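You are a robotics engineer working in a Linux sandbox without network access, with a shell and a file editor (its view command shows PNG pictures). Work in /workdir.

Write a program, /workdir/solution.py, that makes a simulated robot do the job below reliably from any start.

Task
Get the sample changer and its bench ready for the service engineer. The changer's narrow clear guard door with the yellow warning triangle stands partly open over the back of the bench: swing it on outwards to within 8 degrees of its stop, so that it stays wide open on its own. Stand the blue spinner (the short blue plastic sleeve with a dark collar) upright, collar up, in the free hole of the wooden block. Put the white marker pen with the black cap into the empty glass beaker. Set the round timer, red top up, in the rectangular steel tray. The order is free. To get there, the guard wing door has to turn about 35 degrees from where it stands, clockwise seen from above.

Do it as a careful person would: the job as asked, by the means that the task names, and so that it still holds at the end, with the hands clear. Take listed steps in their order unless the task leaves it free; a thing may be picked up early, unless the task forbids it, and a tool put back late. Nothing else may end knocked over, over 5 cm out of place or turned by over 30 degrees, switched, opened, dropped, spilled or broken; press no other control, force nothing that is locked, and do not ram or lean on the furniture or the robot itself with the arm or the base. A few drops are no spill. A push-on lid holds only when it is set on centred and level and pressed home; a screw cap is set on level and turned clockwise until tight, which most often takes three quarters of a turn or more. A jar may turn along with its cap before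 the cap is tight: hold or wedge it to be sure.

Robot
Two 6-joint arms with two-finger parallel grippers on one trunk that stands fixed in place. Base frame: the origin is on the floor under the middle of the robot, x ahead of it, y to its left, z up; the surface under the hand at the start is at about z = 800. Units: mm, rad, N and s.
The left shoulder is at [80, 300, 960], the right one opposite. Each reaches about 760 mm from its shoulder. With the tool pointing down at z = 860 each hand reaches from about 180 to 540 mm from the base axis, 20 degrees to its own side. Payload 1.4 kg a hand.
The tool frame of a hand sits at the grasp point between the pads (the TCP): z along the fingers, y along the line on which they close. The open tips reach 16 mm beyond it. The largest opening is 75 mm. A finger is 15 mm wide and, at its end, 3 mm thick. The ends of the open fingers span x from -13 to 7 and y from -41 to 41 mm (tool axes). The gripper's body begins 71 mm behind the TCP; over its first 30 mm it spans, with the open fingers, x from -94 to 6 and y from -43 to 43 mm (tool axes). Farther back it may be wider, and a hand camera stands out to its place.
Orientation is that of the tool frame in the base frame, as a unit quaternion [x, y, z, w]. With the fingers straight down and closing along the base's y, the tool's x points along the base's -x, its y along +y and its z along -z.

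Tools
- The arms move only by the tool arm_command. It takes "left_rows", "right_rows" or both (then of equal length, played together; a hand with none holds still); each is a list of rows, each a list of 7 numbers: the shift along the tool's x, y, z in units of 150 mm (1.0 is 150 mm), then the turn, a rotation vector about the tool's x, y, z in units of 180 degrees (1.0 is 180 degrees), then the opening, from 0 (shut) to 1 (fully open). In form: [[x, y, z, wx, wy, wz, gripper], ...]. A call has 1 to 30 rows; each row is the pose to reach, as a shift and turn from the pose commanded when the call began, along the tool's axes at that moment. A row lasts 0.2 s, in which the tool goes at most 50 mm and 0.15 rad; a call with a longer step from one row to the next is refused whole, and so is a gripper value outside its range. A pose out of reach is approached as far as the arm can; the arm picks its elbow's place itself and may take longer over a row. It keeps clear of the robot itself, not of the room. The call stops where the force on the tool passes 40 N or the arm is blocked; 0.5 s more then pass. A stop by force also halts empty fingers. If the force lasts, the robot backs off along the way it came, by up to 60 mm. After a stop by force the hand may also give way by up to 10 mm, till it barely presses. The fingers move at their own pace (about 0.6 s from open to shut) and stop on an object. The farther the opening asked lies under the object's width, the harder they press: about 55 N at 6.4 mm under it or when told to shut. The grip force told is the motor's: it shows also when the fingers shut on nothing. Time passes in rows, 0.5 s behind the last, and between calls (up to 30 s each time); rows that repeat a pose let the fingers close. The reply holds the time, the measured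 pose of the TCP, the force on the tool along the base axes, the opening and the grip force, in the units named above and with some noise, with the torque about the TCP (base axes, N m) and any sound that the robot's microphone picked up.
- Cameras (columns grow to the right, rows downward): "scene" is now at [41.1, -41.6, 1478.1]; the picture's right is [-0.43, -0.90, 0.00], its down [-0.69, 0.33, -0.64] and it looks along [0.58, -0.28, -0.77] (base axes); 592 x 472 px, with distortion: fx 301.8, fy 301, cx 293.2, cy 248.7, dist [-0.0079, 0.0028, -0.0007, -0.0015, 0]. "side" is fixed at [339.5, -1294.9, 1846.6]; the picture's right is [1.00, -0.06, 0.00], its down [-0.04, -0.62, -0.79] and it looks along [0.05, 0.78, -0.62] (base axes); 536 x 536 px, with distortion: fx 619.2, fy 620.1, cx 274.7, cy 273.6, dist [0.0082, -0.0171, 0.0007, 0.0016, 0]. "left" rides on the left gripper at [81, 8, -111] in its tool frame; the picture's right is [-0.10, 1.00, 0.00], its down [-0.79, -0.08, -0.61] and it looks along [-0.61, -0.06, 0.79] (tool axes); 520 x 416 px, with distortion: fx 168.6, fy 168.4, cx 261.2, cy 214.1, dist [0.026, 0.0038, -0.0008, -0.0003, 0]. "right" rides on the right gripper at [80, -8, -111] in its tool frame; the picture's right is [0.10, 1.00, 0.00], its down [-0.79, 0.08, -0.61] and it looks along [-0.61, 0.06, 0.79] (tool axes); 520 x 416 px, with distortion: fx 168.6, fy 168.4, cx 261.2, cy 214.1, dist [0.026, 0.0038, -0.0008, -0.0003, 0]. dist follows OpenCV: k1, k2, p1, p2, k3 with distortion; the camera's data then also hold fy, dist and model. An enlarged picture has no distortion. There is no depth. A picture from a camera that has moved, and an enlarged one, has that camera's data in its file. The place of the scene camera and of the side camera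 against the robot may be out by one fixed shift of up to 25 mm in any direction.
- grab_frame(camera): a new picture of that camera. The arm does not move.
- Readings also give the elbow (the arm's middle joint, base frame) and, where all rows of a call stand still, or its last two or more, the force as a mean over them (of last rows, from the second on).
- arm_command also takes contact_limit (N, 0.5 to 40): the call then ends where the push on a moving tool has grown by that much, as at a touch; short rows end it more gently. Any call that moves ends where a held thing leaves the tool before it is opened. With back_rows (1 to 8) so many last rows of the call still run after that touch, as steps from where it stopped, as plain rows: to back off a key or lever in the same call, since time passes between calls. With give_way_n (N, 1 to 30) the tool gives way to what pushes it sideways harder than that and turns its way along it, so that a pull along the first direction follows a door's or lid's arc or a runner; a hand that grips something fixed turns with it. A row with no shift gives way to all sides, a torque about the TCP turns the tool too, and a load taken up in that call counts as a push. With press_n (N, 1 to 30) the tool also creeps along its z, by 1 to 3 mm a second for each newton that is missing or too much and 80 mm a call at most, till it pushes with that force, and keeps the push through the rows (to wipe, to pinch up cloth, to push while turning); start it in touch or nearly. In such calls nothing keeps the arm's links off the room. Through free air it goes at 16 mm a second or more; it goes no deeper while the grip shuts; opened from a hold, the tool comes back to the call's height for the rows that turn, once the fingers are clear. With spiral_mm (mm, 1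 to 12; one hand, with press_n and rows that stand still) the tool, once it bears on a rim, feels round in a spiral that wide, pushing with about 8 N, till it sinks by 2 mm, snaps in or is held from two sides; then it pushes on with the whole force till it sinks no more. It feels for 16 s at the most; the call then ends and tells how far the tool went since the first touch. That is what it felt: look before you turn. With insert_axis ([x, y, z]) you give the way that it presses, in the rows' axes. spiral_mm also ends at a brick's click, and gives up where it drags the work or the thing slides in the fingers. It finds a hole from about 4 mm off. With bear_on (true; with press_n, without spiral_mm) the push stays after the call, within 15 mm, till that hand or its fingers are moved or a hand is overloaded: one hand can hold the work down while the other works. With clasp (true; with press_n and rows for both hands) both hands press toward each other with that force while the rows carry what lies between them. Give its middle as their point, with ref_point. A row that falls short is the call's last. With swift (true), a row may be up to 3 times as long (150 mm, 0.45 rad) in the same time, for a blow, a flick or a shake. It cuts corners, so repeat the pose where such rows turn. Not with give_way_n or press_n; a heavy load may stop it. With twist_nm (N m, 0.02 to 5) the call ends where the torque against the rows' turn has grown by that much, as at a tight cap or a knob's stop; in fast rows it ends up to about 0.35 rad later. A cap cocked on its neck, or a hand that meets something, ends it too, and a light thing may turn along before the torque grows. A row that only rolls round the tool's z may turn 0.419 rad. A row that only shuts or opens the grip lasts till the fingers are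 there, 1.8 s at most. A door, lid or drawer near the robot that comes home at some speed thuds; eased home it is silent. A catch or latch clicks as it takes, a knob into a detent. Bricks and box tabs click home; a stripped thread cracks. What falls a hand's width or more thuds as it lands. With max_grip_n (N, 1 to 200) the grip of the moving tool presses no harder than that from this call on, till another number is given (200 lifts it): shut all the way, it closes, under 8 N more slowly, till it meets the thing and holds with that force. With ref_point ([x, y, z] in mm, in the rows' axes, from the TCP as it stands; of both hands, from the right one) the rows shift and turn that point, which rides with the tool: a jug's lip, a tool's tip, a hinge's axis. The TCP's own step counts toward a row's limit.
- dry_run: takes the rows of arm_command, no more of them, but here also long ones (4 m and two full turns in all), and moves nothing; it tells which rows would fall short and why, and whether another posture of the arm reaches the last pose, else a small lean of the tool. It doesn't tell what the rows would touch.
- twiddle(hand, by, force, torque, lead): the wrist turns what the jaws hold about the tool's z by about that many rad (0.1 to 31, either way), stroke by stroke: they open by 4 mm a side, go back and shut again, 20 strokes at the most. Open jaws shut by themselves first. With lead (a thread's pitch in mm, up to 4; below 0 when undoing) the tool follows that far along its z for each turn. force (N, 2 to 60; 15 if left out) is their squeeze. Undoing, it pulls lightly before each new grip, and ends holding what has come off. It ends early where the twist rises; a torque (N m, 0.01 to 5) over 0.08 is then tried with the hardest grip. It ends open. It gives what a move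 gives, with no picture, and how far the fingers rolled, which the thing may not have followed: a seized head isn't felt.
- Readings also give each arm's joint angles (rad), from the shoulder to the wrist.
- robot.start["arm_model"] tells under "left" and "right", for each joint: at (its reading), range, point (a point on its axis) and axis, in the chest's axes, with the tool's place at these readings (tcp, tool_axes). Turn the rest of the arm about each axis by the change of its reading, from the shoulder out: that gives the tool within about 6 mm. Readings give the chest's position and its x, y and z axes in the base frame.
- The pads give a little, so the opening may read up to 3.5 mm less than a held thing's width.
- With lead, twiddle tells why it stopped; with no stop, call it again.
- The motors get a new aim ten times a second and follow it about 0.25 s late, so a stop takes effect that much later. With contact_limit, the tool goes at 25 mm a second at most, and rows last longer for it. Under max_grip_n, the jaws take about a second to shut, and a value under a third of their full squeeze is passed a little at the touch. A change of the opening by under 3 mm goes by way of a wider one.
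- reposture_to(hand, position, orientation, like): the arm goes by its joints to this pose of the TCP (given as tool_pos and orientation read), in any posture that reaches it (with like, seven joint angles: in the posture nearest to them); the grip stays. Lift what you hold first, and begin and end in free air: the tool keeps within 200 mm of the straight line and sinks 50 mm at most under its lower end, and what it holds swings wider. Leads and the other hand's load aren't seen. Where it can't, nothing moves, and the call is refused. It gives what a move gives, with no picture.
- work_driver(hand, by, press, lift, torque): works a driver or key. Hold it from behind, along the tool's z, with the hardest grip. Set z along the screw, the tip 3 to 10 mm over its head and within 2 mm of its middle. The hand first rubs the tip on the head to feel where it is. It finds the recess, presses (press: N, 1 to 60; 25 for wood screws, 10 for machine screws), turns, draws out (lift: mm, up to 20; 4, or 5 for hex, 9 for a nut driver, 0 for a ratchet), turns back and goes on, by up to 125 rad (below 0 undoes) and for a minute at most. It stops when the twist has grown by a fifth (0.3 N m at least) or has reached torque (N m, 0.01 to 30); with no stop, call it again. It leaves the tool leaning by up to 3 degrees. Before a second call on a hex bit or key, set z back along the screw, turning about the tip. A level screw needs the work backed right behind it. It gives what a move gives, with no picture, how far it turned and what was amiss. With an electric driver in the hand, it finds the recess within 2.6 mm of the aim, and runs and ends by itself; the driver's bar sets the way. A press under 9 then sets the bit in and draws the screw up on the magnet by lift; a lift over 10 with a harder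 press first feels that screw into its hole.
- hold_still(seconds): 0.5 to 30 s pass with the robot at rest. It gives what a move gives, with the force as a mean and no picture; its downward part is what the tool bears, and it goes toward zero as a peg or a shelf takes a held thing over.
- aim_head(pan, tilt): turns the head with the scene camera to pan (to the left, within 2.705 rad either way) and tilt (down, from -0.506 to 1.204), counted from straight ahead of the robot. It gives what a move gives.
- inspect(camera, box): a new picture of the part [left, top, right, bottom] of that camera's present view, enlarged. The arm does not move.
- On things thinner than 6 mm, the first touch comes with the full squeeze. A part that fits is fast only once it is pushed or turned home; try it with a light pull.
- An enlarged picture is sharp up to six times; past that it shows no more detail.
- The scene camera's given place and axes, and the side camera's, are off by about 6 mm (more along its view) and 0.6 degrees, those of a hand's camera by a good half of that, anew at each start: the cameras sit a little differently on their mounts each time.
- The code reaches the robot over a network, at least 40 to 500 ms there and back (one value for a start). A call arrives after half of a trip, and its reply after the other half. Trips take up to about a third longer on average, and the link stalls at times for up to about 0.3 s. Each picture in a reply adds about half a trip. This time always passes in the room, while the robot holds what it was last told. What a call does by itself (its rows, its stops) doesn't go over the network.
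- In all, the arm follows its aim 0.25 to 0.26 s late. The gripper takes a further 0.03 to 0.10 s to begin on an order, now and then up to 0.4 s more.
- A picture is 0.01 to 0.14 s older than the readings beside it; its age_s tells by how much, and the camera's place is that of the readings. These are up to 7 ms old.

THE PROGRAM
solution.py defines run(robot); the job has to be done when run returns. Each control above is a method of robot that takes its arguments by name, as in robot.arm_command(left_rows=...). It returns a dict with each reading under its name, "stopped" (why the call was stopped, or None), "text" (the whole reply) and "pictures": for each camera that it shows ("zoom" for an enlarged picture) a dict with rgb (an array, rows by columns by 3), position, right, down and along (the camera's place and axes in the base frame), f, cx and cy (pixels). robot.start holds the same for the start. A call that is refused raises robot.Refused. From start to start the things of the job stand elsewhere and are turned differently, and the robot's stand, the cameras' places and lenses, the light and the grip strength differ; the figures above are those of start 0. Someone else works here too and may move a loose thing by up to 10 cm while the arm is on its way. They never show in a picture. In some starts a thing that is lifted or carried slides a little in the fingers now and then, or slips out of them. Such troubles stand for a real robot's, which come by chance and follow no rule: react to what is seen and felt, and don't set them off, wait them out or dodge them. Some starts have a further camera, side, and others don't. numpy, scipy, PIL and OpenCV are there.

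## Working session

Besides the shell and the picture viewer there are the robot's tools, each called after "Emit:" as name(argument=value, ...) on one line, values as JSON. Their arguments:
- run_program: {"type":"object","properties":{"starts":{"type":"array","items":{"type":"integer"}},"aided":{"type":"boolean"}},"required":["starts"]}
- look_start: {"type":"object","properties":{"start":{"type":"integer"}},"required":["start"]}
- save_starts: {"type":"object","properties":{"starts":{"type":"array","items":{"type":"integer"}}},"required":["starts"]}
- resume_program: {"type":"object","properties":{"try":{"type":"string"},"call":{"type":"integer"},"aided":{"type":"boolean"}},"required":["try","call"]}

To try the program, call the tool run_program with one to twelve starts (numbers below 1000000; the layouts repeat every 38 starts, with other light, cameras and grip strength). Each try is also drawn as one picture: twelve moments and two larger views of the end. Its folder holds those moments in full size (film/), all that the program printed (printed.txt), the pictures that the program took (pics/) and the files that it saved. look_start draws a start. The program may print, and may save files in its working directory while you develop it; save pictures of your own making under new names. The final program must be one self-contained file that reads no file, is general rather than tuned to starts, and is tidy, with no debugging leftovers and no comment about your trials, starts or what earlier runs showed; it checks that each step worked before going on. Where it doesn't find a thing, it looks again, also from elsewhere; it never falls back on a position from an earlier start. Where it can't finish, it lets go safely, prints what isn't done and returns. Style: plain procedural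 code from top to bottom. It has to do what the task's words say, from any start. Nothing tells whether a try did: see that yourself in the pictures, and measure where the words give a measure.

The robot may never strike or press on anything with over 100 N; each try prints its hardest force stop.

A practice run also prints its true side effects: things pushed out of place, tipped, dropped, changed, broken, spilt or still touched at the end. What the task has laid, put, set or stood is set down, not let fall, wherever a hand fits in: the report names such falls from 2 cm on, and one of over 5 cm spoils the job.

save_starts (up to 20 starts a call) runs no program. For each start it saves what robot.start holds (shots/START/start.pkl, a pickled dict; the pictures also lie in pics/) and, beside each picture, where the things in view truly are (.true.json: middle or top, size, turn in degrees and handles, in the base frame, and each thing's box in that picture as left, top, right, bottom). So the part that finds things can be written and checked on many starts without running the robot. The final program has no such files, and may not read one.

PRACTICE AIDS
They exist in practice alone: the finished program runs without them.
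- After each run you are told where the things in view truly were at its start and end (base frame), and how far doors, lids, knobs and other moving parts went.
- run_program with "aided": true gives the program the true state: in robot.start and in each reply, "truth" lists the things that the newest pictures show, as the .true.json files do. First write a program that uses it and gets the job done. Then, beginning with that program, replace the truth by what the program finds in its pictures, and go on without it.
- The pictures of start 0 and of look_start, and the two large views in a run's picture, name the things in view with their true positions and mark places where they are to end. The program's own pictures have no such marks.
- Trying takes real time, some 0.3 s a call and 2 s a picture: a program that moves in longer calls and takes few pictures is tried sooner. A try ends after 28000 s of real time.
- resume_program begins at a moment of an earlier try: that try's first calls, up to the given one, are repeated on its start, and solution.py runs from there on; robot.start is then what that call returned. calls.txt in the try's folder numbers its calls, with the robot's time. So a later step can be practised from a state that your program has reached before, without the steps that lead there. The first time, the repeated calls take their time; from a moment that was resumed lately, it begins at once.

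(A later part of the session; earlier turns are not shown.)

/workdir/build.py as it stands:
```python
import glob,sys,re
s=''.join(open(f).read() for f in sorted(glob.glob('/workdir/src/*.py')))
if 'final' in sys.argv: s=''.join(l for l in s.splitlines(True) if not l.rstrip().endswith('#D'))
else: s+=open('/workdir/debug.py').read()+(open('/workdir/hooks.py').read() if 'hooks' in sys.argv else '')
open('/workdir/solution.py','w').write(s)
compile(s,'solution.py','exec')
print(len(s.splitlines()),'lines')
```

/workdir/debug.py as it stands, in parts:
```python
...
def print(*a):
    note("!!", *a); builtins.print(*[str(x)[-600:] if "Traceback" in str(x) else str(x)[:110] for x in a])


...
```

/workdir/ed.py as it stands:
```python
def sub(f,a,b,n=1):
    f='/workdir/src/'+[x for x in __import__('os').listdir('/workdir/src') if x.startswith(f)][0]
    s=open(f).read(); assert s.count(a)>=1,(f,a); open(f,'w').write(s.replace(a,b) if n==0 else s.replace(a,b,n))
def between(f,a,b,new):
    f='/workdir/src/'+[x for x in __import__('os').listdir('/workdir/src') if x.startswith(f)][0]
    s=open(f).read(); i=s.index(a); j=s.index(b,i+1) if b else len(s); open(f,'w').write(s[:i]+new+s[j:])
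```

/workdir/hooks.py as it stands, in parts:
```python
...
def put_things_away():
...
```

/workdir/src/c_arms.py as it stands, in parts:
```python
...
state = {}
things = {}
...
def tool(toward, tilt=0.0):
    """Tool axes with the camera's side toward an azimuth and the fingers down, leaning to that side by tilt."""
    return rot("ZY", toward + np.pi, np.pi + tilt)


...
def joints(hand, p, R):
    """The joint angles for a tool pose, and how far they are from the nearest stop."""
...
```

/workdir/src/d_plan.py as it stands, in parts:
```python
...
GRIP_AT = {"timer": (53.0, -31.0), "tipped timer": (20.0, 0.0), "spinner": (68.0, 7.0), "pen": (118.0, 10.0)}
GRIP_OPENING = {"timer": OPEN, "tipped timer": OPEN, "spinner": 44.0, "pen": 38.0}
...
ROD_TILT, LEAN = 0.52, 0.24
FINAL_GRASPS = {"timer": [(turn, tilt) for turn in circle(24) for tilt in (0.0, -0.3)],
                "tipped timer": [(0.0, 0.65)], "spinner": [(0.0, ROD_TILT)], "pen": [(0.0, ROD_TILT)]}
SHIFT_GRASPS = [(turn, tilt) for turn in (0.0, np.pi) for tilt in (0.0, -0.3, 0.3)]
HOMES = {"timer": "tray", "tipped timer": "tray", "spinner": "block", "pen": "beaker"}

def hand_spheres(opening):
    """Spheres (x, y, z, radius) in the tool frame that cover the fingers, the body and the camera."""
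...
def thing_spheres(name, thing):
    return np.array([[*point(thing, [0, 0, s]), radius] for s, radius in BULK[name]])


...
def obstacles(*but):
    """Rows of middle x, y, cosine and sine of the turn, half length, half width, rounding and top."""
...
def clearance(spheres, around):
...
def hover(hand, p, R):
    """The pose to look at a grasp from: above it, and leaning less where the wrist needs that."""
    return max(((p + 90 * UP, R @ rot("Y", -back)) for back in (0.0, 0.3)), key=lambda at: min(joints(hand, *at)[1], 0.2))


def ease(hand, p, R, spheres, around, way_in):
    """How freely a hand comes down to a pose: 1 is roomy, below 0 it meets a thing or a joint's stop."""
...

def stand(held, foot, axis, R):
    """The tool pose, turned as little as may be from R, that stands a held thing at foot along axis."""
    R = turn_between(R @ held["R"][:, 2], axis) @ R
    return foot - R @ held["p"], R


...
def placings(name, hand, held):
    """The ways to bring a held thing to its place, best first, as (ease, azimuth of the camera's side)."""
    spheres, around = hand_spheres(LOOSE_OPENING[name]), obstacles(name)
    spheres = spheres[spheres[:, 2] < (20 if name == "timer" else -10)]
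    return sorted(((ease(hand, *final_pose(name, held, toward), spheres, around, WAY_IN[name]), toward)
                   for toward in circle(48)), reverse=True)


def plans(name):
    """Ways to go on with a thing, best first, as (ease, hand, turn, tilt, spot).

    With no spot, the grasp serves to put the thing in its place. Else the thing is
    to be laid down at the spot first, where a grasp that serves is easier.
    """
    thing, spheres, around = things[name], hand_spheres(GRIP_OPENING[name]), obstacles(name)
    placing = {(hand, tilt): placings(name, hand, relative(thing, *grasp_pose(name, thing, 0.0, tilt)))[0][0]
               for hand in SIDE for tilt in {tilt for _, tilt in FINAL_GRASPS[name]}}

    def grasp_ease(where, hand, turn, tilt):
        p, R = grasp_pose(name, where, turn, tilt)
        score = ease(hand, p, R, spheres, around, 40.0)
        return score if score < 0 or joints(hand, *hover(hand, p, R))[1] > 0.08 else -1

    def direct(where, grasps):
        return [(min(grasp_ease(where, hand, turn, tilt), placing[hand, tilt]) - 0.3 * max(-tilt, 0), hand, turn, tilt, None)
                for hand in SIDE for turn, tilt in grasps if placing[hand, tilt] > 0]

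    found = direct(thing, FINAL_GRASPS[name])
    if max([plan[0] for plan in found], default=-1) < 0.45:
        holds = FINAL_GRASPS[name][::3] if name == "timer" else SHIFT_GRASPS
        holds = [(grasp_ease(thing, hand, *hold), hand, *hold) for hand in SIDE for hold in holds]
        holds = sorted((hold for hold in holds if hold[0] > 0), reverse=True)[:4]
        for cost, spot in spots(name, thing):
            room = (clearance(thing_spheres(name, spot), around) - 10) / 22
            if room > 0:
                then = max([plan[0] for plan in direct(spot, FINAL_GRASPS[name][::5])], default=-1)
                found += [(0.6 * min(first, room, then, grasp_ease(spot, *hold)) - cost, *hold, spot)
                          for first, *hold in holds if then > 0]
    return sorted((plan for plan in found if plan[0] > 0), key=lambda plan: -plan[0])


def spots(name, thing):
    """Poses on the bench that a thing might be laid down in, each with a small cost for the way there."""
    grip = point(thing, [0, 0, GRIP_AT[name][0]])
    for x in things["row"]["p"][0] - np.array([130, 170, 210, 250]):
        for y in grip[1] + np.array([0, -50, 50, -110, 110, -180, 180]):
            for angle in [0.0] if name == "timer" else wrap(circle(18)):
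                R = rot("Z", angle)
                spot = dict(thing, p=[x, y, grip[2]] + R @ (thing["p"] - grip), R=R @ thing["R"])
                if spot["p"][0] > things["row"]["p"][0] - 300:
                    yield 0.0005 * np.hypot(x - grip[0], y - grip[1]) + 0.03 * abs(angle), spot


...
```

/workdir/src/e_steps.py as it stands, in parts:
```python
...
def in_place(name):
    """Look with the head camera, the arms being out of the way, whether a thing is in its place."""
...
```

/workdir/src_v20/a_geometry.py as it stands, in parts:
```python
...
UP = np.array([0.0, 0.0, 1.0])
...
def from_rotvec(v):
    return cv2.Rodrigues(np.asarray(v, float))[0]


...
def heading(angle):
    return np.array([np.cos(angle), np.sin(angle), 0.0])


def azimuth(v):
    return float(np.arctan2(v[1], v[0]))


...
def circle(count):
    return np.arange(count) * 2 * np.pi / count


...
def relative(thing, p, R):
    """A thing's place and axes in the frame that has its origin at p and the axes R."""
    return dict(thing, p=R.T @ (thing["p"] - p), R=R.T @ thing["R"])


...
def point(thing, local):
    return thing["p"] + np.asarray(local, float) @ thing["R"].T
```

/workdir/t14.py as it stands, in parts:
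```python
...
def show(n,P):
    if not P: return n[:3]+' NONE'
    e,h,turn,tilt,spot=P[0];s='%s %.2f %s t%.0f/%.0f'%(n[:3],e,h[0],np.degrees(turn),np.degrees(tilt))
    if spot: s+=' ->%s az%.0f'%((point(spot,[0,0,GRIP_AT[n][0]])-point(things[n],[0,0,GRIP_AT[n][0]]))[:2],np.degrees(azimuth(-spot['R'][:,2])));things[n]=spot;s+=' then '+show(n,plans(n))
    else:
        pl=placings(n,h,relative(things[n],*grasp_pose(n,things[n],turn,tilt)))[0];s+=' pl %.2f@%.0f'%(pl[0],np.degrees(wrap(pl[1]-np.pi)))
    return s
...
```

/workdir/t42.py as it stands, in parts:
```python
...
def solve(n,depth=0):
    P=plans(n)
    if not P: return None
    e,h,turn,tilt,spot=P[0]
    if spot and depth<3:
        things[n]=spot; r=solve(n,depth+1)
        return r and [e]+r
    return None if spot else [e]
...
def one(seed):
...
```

```bash
cd /workdir && cp -r src src_v21 && cat > e11.py <<'E'
from ed import *
sub('d','''FINAL_GRASPS = {"timer": [(turn, tilt) for turn in circle(24) for tilt in (0.0, -0.3)],
                "tipped timer": [(0.0, 0.65)], "spinner": [(0.0, ROD_TILT)], "pen": [(0.0, ROD_TILT)]}
SHIFT_GRASPS = [(turn, tilt) for turn in (0.0, np.pi) for tilt in (0.0, -0.3, 0.3)]
''','''# A grasp is the hand's turn against the thing, its tilt, its lean to the side and its slip along the thing.
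FINAL_GRASPS = {"timer": [(turn, tilt, 0.0, 0.0) for turn in circle(24) for tilt in (0.0, -0.3)],
                "tipped timer": [(0.0, 0.65, 0.0, 0.0)],
                "spinner": [(0.0, ROD_TILT, 0.0, 0.0)], "pen": [(0.0, ROD_TILT, 0.0, 0.0)]}
SHIFT_GRASPS = [(turn, tilt, 0.0, 0.0) for turn in (0.0, np.pi) for tilt in (0.0, -0.3, 0.3)]
''')
E
cat > t43.py <<'E'
import sys
from t42 import *
import t14
G=t14.__dict__
mode=sys.argv[3]
def grasp_pose(name,thing,turn,tilt):
    along,above=GRIP_AT[name]; lean=0
    if isinstance(tilt,T): lean,along=tilt.lean,along*tilt.share
    toward = turn if name == "timer" else azimuth(-thing["R"][:, 2]) + turn
    Q=from_rotvec(lean*heading(toward))
    return point(thing,[0,0,along])+above*Q@UP,Q@tool(toward,float(tilt))
class T(float):
    def __new__(c,t,lean=0,share=1): o=float.__new__(c,t);o.lean=lean;o.share=share;return o
G['grasp_pose']=grasp_pose
tilts=(0,-.3,.3)+((-.55,.55) if 't' in mode else ())
leans=(0,)+((-.3,.3) if 'l' in mode else ())
shares=(1,)+((.5,) if 's' in mode else ())+((.15,) if 'e' in mode else ())
G['SHIFT_GRASPS']=[(turn,T(t,l,s)) for turn in (0,np.pi) for t in tilts for l in leans for s in shares]
R=[one(s) for s in [27,30,45,108,115,157,167,171,172,186,191,195,245,262,272,275,286,292]]
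print(mode,len([r for r in R if r[4]]),[r[0] for r in R if r[4]],[round(r[-1],2) for r in R if not r[4]])
E
export OMP_NUM_THREADS=1 OPENBLAS_NUM_THREADS=1; (for m in t l s; do python3 t43.py 0 10 $m; done) & (for m in tl ts tls; do python3 t43.py 0 10 $m; done); wait
```

```text
t 15 [27, 30, 115, 157, 167, 171, 172, 186, 191, 195, 245, 262, 275, 286, 292] [np.float64(0.2), np.float64(0.17), np.float64(0.06)]
tl 2 [115, 157] [np.float64(0.23), np.float64(0.42), np.float64(0.44), np.float64(0.64), np.float64(0.41), np.float64(0.54), np.float64(0.52), np.float64(0.29), np.float64(0.04), np.float64(0.04), np.float64(0.32), np.float64(0.09), np.float64(0.42), np.float64(0.01), np.float64(0.13), np.float64(0.08)]
l 4 [45, 115, 157, 275] [np.float64(0.11), np.float64(0.42), np.float64(0.23), np.float64(0.36), np.float64(0.54), np.float64(0.52), np.float64(0.29), np.float64(0.04), np.float64(0.04), np.float64(0.32), np.float64(0.09), np.float64(0.42), np.float64(0.12), np.float64(0.08)]
ts 6 [27, 30, 172, 186, 191, 262] [np.float64(0.42), np.float64(0.17), np.float64(0.58), np.float64(0.18), np.float64(0.06), np.float64(0.08), np.float64(0.35), np.float64(0.26), np.float64(0.06), np.float64(0.55), np.float64(0.52), np.float64(0.16)]
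s 9 [27, 30, 108, 167, 172, 186, 191, 262, 272] [np.float64(0.42), np.float64(0.58), np.float64(0.03), np.float64(0.08), np.float64(0.35), np.float64(0.26), np.float64(0.55), np.float64(0.52), np.float64(0.08)]
tls 0 [] [np.float64(0.23), np.float64(0.42), np.float64(0.45), np.float64(0.64), np.float64(0.61), np.float64(0.2), np.float64(0.58), np.float64(0.59), np.float64(0.52), np.float64(0.29), np.float64(0.04), np.float64(0.35), np.float64(0.52), np.float64(0.09), np.float64(0.42), np.float64(0.61), np.float64(0.52), np.float64(0.16)]
```

```bash
cd /workdir && cat > e11.py <<'E'
from ed import *
sub('d','''FINAL_GRASPS = {"timer": [(turn, tilt) for turn in circle(24) for tilt in (0.0, -0.3)],
                "tipped timer": [(0.0, 0.65)], "spinner": [(0.0, ROD_TILT)], "pen": [(0.0, ROD_TILT)]}
SHIFT_GRASPS = [(turn, tilt) for turn in (0.0, np.pi) for tilt in (0.0, -0.3, 0.3)]
''','''# A grasp is the hand's turn against the thing, its tilt, and its lean to one side.
FINAL_GRASPS = {"timer": [(turn, tilt, 0.0) for turn in circle(24) for tilt in (0.0, -0.3)],
                "tipped timer": [(0.0, 0.65, 0.0)], "spinner": [(0.0, ROD_TILT, 0.0)], "pen": [(0.0, ROD_TILT, 0.0)]}
SHIFT_GRASPS = [(turn, tilt, lean) for turn in (0.0, np.pi) for tilt in (0.0, -0.3, 0.3, -0.5)
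                for lean in (0.0, -0.3, 0.3)]
''')
between('d','def grasp_pose(','def stand(','''def grasp_pose(name, thing, grasp):
    (along, above), (turn, tilt, lean) = GRIP_AT[name], grasp
    toward = turn if name == "timer" else azimuth(-thing["R"][:, 2]) + turn
    aside = from_rotvec(lean * heading(toward))
    return point(thing, [0, 0, along]) + above * aside @ UP, aside @ tool(toward, tilt)


''')
between('d','def plans(','def spots(','''def plans(name):
    """Ways to go on with a thing, best first, as (ease, hand, grasp, spot).

    With no spot, the grasp serves to put the thing in its place. Else the thing is
    to be laid down at the spot first, where a grasp that serves is easier.
    """
    thing, spheres, around = things[name], hand_spheres(GRIP_OPENING[name]), obstacles(name)
    placing = {(hand, tilt): placings(name, hand, relative(thing, *grasp_pose(name, thing, (0, tilt, 0))))[0][0]
               for hand in SIDE for tilt in {grasp[1] for grasp in FINAL_GRASPS[name]}}

    def grasp_ease(where, hand, grasp):
        p, R = grasp_pose(name, where, grasp)
        score = ease(hand, p, R, spheres, around, 40.0)
        if score < 0 or joints(hand, *hover(hand, p, R))[1] < 0.08:
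            return -1
        return score * (1 - 1.5 * abs(grasp[2])) * (1 - 1.3 * min(grasp[1], 0) ** 2)

    def direct(where, grasps):
        return [(min(grasp_ease(where, hand, grasp), placing[hand, grasp[1]]), hand, grasp, None)
                for hand in SIDE for grasp in grasps if placing[hand, grasp[1]] > 0]

    found = direct(thing, FINAL_GRASPS[name])
    if max([plan[0] for plan in found], default=-1) < 0.45:
        grasps = FINAL_GRASPS[name][::3] if name == "timer" else SHIFT_GRASPS
        holds = [(grasp_ease(thing, hand, grasp), hand, grasp) for hand in SIDE for grasp in grasps]
        holds = sorted((hold for hold in holds if hold[0] > 0), reverse=True)[:8]
        for cost, spot in spots(name, thing):
            room = (clearance(thing_spheres(name, spot), around) - 10) / 22
            then = max([plan[0] for plan in direct(spot, FINAL_GRASPS[name][::5])], default=-1) if room > 0 else -1
            found += [((0.6 - cost) * min(first, room, then, grasp_ease(spot, hand, grasp)), hand, grasp, spot)
                      for first, hand, grasp in holds if then > 0]
    return sorted((plan for plan in found if plan[0] > 0), key=lambda plan: -plan[0])


''')
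E
cat ed.py; sed -n '/^def plans/,/^def ways/p' src/d_plan.py >/dev/null; grep -n "turn, tilt" src/*.py hooks.py
```

```text
def sub(f,a,b,n=1):
    f='/workdir/src/'+[x for x in __import__('os').listdir('/workdir/src') if x.startswith(f)][0]
    s=open(f).read(); assert s.count(a)>=1,(f,a); open(f,'w').write(s.replace(a,b) if n==0 else s.replace(a,b,n))
def between(f,a,b,new):
    f='/workdir/src/'+[x for x in __import__('os').listdir('/workdir/src') if x.startswith(f)][0]
    s=open(f).read(); i=s.index(a); j=s.index(b,i+1) if b else len(s); open(f,'w').write(s[:i]+new+s[j:])
src/d_plan.py:30:FINAL_GRASPS = {"timer": [(turn, tilt) for turn in circle(24) for tilt in (0.0, -0.3)],
src/d_plan.py:32:SHIFT_GRASPS = [(turn, tilt) for turn in (0.0, np.pi) for tilt in (0.0, -0.3, 0.3)]
src/d_plan.py:89:def grasp_pose(name, thing, turn, tilt):
src/d_plan.py:120:    """Ways to go on with a thing, best first, as (ease, hand, turn, tilt, spot).
src/d_plan.py:129:    def grasp_ease(where, hand, turn, tilt):
src/d_plan.py:130:        p, R = grasp_pose(name, where, turn, tilt)
src/d_plan.py:135:        return [(min(grasp_ease(where, hand, turn, tilt), placing[hand, tilt]) - 0.3 * max(-tilt, 0), hand, turn, tilt, None)
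src/d_plan.py:136:                for hand in SIDE for turn, tilt in grasps if placing[hand, tilt] > 0]
src/e_steps.py:195:def pick(name, hand, turn, tilt):
src/e_steps.py:201:    travel(hand, *hover(hand, *grasp_pose(name, things[name], turn, tilt)))
src/e_steps.py:217:        p, R = grasp_pose(name, seen, turn, tilt)
src/e_steps.py:220:        log("near", name, again, grasp_pose(name, again, turn, tilt)[0] - p)  #D
src/e_steps.py:224:    p, R = grasp_pose(name, seen, turn, tilt)
src/e_steps.py:415:def move(name, hand, turn, tilt, spot):
src/e_steps.py:419:    if not pick(name, hand, turn, tilt):
src/e_steps.py:422:        lay_down(name, hand, *grasp_pose(name, things["spot"], turn, tilt))
src/e_steps.py:488:            _, name, hand, turn, tilt, spot = max(options, key=lambda option: option[0])
src/e_steps.py:489:            if not attempt(name, move, name, hand, turn, tilt, spot):
src/e_steps.py:490:                state["setbacks"].append((name, hand, turn, tilt))
hooks.py:26:def pick(name, hand, turn, tilt):
hooks.py:27:    ok = _pick(name, hand, turn, tilt)
```

```bash
cd /workdir && cat >> e11.py <<'E'
sub('d','''[((0.6 - cost) * min(first, room, then, grasp_ease(spot, hand, grasp)), hand, grasp, spot)''','''[((0.55 - cost) * first * min(room, then, grasp_ease(spot, hand, grasp)), hand, grasp, spot)''')
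sub('e','turn, tilt','grasp',0)
between('e','def put_things_away','''        idle = 0 if''','''def put_things_away():
    """Go on with whatever is easiest until all is in place. Gives the names of the things that are not.

    The pen comes last if it can, as it stands out of the beaker and into the hand's way.
    """
    idle, names = 0, ("timer", "spinner", "pen")
    for _ in range(20):
        left = [name for name in names if not in_place(name)]
        options = [(score - 0.2 * state["setbacks"].count((name, hand, grasp)) - 1.5 * (name == "pen"),
                    name, hand, grasp, spot)
                   for name in (*left, "tipped timer") if name in things and HOMES[name] in things
                   for score, hand, grasp, spot in plans(name)]
''')
E
python3 e11.py && python3 - <<'E'
import re
s=open('/workdir/t14.py').read()
s=s.replace("e,h,turn,tilt,spot=P[0];s='%s %.2f %s t%.0f/%.0f'%(n[:3],e,h[0],np.degrees(turn),np.degrees(tilt))","e,h,g,spot=P[0];s='%s %.2f %s t%.0f/%.0f/%.0f'%(n[:3],e,h[0],*np.degrees(g))").replace("things[n],turn,tilt)","things[n],g)")
open('/workdir/t14.py','w').write(s)
s=open('/workdir/t42.py').read().replace("e,h,turn,tilt,spot=P[0]","e,h,g,spot=P[0]").replace("Pool(4)","Pool(2)")
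open('/workdir/t42.py','w').write(s)
E
export OMP_NUM_THREADS=1 OPENBLAS_NUM_THREADS=1; python3 t14.py | cut -c1-200
```

```text
 0  | tim 0.84 r t165/0/0 pl 0.92@22 | spi 0.57 r t180/0/0 ->[ 28. -50.] az100 then spi 1.16 r t0/30/0 pl 1.16@45 | pen 0.68 l t0/0/0 ->[40.  0.] az110 then pen 1.13 r t0/30/0 pl 1.18@83 0.9s
 1  | tim 1.06 r t255/-17/0 pl 1.18@-60 | spi 0.43 r t180/-17/0 ->[-12. -50.] az-40 then spi 1.16 r t0/30/0 pl 1.16@45 | pen 0.67 l t0/0/0 ->[  0. -50.] az110 then pen 1.13 r t0/30/0 pl 1.18@68 0.7s
 2  | tim 1.04 r t270/-17/0 pl 1.17@38 | spi 0.54 r t180/0/0 ->[  68. -110.] az-40 then spi 1.16 r t0/30/0 pl 1.16@45 | pen 1.12 l t0/30/0 pl 1.18@30 0.5s
 3  | tim 1.06 r t255/-17/0 pl 1.18@-68 | spi 0.17 r t180/-17/0 ->[-12. -50.] az100 then spi 1.13 r t0/30/0 pl 1.16@45 | pen 0.67 l t0/0/0 ->[40. 50.] az50 then pen 1.14 l t0/30/0 pl 1.18@-8 0.8s
 4  | tim 1.06 r t195/-17/0 pl 1.18@-15 | spi 0.17 r t180/0/-17 ->[ 68. -50.] az-20 then spi 0.97 r t0/30/0 pl 1.16@45 | pen 0.86 l t0/30/0 pl 1.18@22 0.4s
 5  | tim 0.98 r t105/0/0 pl 0.98@8 | spi 0.54 r t180/0/0 ->[  68. -110.] az-40 then spi 1.16 r t0/30/0 pl 1.16@45 | pen 1.12 l t0/30/0 pl 1.18@15 0.5s
 6  | tim 1.03 r t270/-17/0 pl 1.18@8 | spi 0.40 r t180/0/0 ->[  28. -110.] az-60 then spi 1.16 r t0/30/0 pl 1.16@30 | pen 0.68 r t180/0/0 ->[ 40. -50.] az130 then pen 1.17 r t0/30/0 pl 1.18@75 0.9s
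 7  | tim 1.06 r t225/-17/0 pl 1.17@45 | spi 0.61 l t180/0/0 ->[28.  0.] az60 then spi 1.16 l t0/30/0 pl 1.16@22 | pen 1.16 l t0/30/0 pl 1.18@38 0.5s
 8  | tim 1.06 r t240/-17/0 pl 1.18@-15 | spi 0.17 r t180/-17/0 ->[-12. -50.] az100 then spi 1.13 r t0/30/0 pl 1.16@45 | pen 0.67 r t180/0/0 ->[ 40. -50.] az130 then pen 1.15 r t0/30/0 pl 1.18@75 0.9s
 9  | tim 1.06 r t165/-17/0 pl 1.18@45 | spi 0.56 r t180/0/0 ->[  28. -110.] az-60 then spi 1.16 r t0/30/0 pl 1.16@45 | pen 0.67 l t0/0/0 ->[40.  0.] az50 then pen 1.11 l t0/30/0 pl 1.18@22 0.8s
10  | tim 1.06 r t285/-17/0 pl 1.17@15 | spi 0.56 r t180/0/0 ->[  28. -110.] az-60 then spi 1.16 r t0/30/0 pl 1.16@45 | pen 0.70 l t0/0/0 ->[40.  0.] az130 then pen 1.17 r t0/30/0 pl 1.17@52 0.9s
11  | tim 1.06 r t180/-17/0 pl 1.17@-75 | spi 0.49 l t180/0/0 ->[ 28. -50.] az60 then spi 1.15 l t0/30/0 pl 1.16@22 | pen 1.16 l t0/30/0 pl 1.18@30 0.5s
12  | tim 1.02 r t270/-17/0 pl 1.17@-98 | spi 0.56 r t180/0/0 ->[  28. -110.] az-60 then spi 1.16 r t0/30/0 pl 1.16@45 | pen 0.68 r t180/0/0 ->[ 40. -50.] az130 then pen 1.18 r t0/30/0 pl 1.18@75 0.9s
13  | tim 1.06 r t135/-17/0 pl 1.17@-22 | spi 0.49 r t180/-17/0 ->[-12. -50.] az-40 then spi 1.16 r t0/30/0 pl 1.16@45 | pen 0.70 l t0/0/0 ->[0. 0.] az50 then pen 1.13 l t0/30/0 pl 1.18@-15 0.8s
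14  | tim 0.96 r t90/0/0 pl 0.96@-22 | spi 0.56 r t180/0/0 ->[  28. -110.] az-60 then spi 1.16 r t0/30/0 pl 1.16@45 | pen 0.67 l t0/0/0 ->[40.  0.] az50 then pen 1.11 l t0/30/0 pl 1.18@15 1.0s
15  | tim 1.06 r t135/-17/0 pl 1.18@-60 | spi 0.40 r t180/-17/0 ->[-12. -50.] az-40 then spi 1.16 r t0/30/0 pl 1.16@45 | pen 0.26 l t0/17/0 ->[  0. 110.] az50 then pen 1.18 l t0/30/0 pl 1.18@0 0.7s
16  | tim 1.06 r t240/-17/0 pl 1.17@8 | spi 0.54 r t180/0/0 ->[  68. -110.] az-40 then spi 1.16 r t0/30/0 pl 1.16@45 | pen 1.12 l t0/30/0 pl 1.18@15 0.5s
17  | tim 0.97 r t135/0/0 pl 0.97@30 | spi 0.56 r t180/0/0 ->[  28. -110.] az-60 then spi 1.16 r t0/30/0 pl 1.16@45 | pen 0.67 l t0/0/0 ->[80. 50.] az50 then pen 1.17 l t0/30/0 pl 1.18@-52 0.8s
18  | tim 0.96 r t165/0/0 pl 0.96@8 | spi 0.56 r t180/0/0 ->[  28. -110.] az-60 then spi 1.16 r t0/30/0 pl 1.16@45 | pen 0.67 l t0/0/0 ->[40.  0.] az50 then pen 1.11 l t0/30/0 pl 1.18@22 0.8s
19  | tim 0.98 r t165/0/0 pl 0.98@-82 | spi 0.54 r t180/0/0 ->[  68. -110.] az-40 then spi 1.16 r t0/30/0 pl 1.16@45 | pen 1.12 l t0/30/0 pl 1.18@15 0.5s
20  | tim 1.05 l t105/-17/0 pl 1.13@-8 | spi 0.50 l t180/0/0 ->[28.  0.] az60 then spi 0.95 l t0/30/0 pl 0.95@15 | pen 1.16 l t0/30/0 pl 1.18@38 0.4s
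21  | tim 0.91 r t165/0/0 pl 0.91@-68 | spi 0.56 r t180/0/0 ->[  28. -110.] az-60 then spi 1.16 r t0/30/0 pl 1.16@38 | pen 0.68 l t0/0/0 ->[40.  0.] az130 then pen 1.17 r t0/30/0 pl 1.18@60 0.8s
22  | tim 1.06 r t165/-17/0 pl 1.18@-68 | spi 0.17 l t180/-17/0 ->[  68. -110.] az-20 then spi 1.14 r t0/30/0 pl 1.16@45 | pen 1.16 l t0/30/0 pl 1.18@22 0.5s
23  | tim 1.06 r t210/-17/0 pl 1.18@22 | spi 0.60 r t180/0/0 ->[-12. -50.] az-40 then spi 1.16 r t0/30/0 pl 1.16@45 | pen 0.67 l t0/0/0 ->[ 0. 50.] az70 then pen 1.12 l t0/30/0 pl 1.18@8 0.8s
24  | tim 1.06 r t120/-17/0 pl 1.18@-45 | spi 0.49 r t180/-17/0 ->[-12. -50.] az-40 then spi 1.16 r t0/30/0 pl 1.16@45 | pen 0.70 l t0/0/0 ->[0. 0.] az50 then pen 1.13 l t0/30/0 pl 1.18@-22 0.8s
25  | tim 1.06 r t255/-17/0 pl 1.18@0 | spi 0.59 r t180/0/0 ->[-12. -50.] az-40 then spi 1.14 r t0/30/0 pl 1.16@45 | pen 0.71 r t180/0/0 ->[0. 0.] az110 then pen 1.13 r t0/30/0 pl 1.18@45 0.9s
26  | tim 1.06 r t270/-17/0 pl 1.17@-22 | spi 0.61 l t180/0/0 ->[28.  0.] az60 then spi 1.16 l t0/30/0 pl 1.16@22 | pen 1.16 l t0/30/0 pl 1.18@30 0.5s
27  | tim 1.06 r t210/-17/0 pl 1.18@68 | spi 0.17 l t180/-17/0 ->[  68. -110.] az-20 then spi 1.14 r t0/30/0 pl 1.16@45 | pen 1.16 l t0/30/0 pl 1.18@22 0.4s
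28  | tim 1.06 r t195/-17/0 pl 1.14@-60 | spi 0.54 r t180/0/0 ->[  68. -110.] az-40 then spi 1.16 r t0/30/0 pl 1.16@45 | pen 1.12 l t0/30/0 pl 1.18@38 0.6s
29  | tim 1.06 r t120/-17/0 pl 1.18@38 | spi 0.59 r t180/0/0 ->[-12. -50.] az-40 then spi 1.14 r t0/30/0 pl 1.16@45 | pen 0.71 r t180/0/0 ->[0. 0.] az110 then pen 1.13 r t0/30/0 pl 1.13@52 0.8s
30  | tim 1.06 r t165/-17/0 pl 1.17@-30 | spi 0.56 r t180/0/0 ->[  28. -110.] az-60 then spi 1.16 r t0/30/0 pl 1.16@45 | pen 0.68 r t180/0/0 ->[ 40. -50.] az130 then pen 1.18 r t0/30/0 pl 1.18@75 0.8s
31  | tim 0.92 r t150/0/0 pl 0.92@-15 | spi 0.19 r t180/0/-17 ->[ 68. -50.] az-20 then spi 0.95 r t0/30/0 pl 1.16@45 | pen 0.86 l t0/30/0 pl 1.18@8 0.5s
32  | tim 1.06 r t120/-17/0 pl 1.17@0 | spi 0.49 r t180/-17/0 ->[-12. -50.] az-40 then spi 1.14 r t0/30/0 pl 1.16@45 | pen 0.70 r t180/0/0 ->[0. 0.] az110 then pen 1.12 r t0/30/0 pl 1.18@68 0.7s
33  | tim 1.05 r t255/-17/0 pl 1.16@-105 | spi 0.60 r t180/0/0 ->[-12. -50.] az-40 then spi 1.16 r t0/30/0 pl 1.16@45 | pen 0.70 l t0/0/0 ->[0. 0.] az50 then pen 1.13 l t0/30/0 pl 1.18@30 0.7s
34  | tim 1.06 r t120/-17/0 pl 1.17@0 | spi 0.17 r t180/-17/0 ->[-12. -50.] az100 then spi 1.13 r t0/30/0 pl 1.16@45 | pen 0.67 l t0/0/0 ->[40. 50.] az70 then pen 1.12 l t0/30/0 pl 1.18@-8 0.8s
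35  | tim 1.06 r t270/-17/0 pl 1.17@15 | spi 0.56 r t180/0/0 ->[  28. -110.] az-60 then spi 1.16 r t0/30/0 pl 1.16@45 | pen 0.67 l t0/0/0 ->[40.  0.] az50 then pen 1.11 l t0/30/0 pl 1.18@22 0.8s
36  | tim 1.06 r t225/-17/0 pl 1.17@-52 | spi 0.56 r t180/0/0 ->[  28. -110.] az-60 then spi 1.16 r t0/30/0 pl 1.16@45 | pen 0.69 l t0/0/0 ->[40.  0.] az130 then pen 1.18 r t0/30/0 pl 1.18@60 0.8s
37  | tim 0.70 r t135/0/0 pl 0.70@0 | spi 0.54 r t180/0/0 ->[  68. -110.] az-40 then spi 1.16 r t0/30/0 pl 1.16@45 | pen 1.12 l t0/30/0 pl 1.18@22 0.5s
```

```bash
cd /workdir && python3 build.py && export OMP_NUM_THREADS=1 OPENBLAS_NUM_THREADS=1 && timeout 550 python3 t42.py 304
```

```text
1529 lines
115 1 spinner [-66.  41.] ['spinner', 'pen'] {'spinner': array([-282.,   60.]), 'pen': array([-250.,   70.])} {'spinner': -100, 'pen': 90} [-134.   85.] [570. -50.]
157 5 spinner [-72.  56.] ['spinner', 'pen'] {'spinner': array([-287.,   74.]), 'pen': array([-250.,   70.])} {'spinner': -108, 'pen': 90} [-111.  105.] [520.  50.]
2 304 tight 13
```

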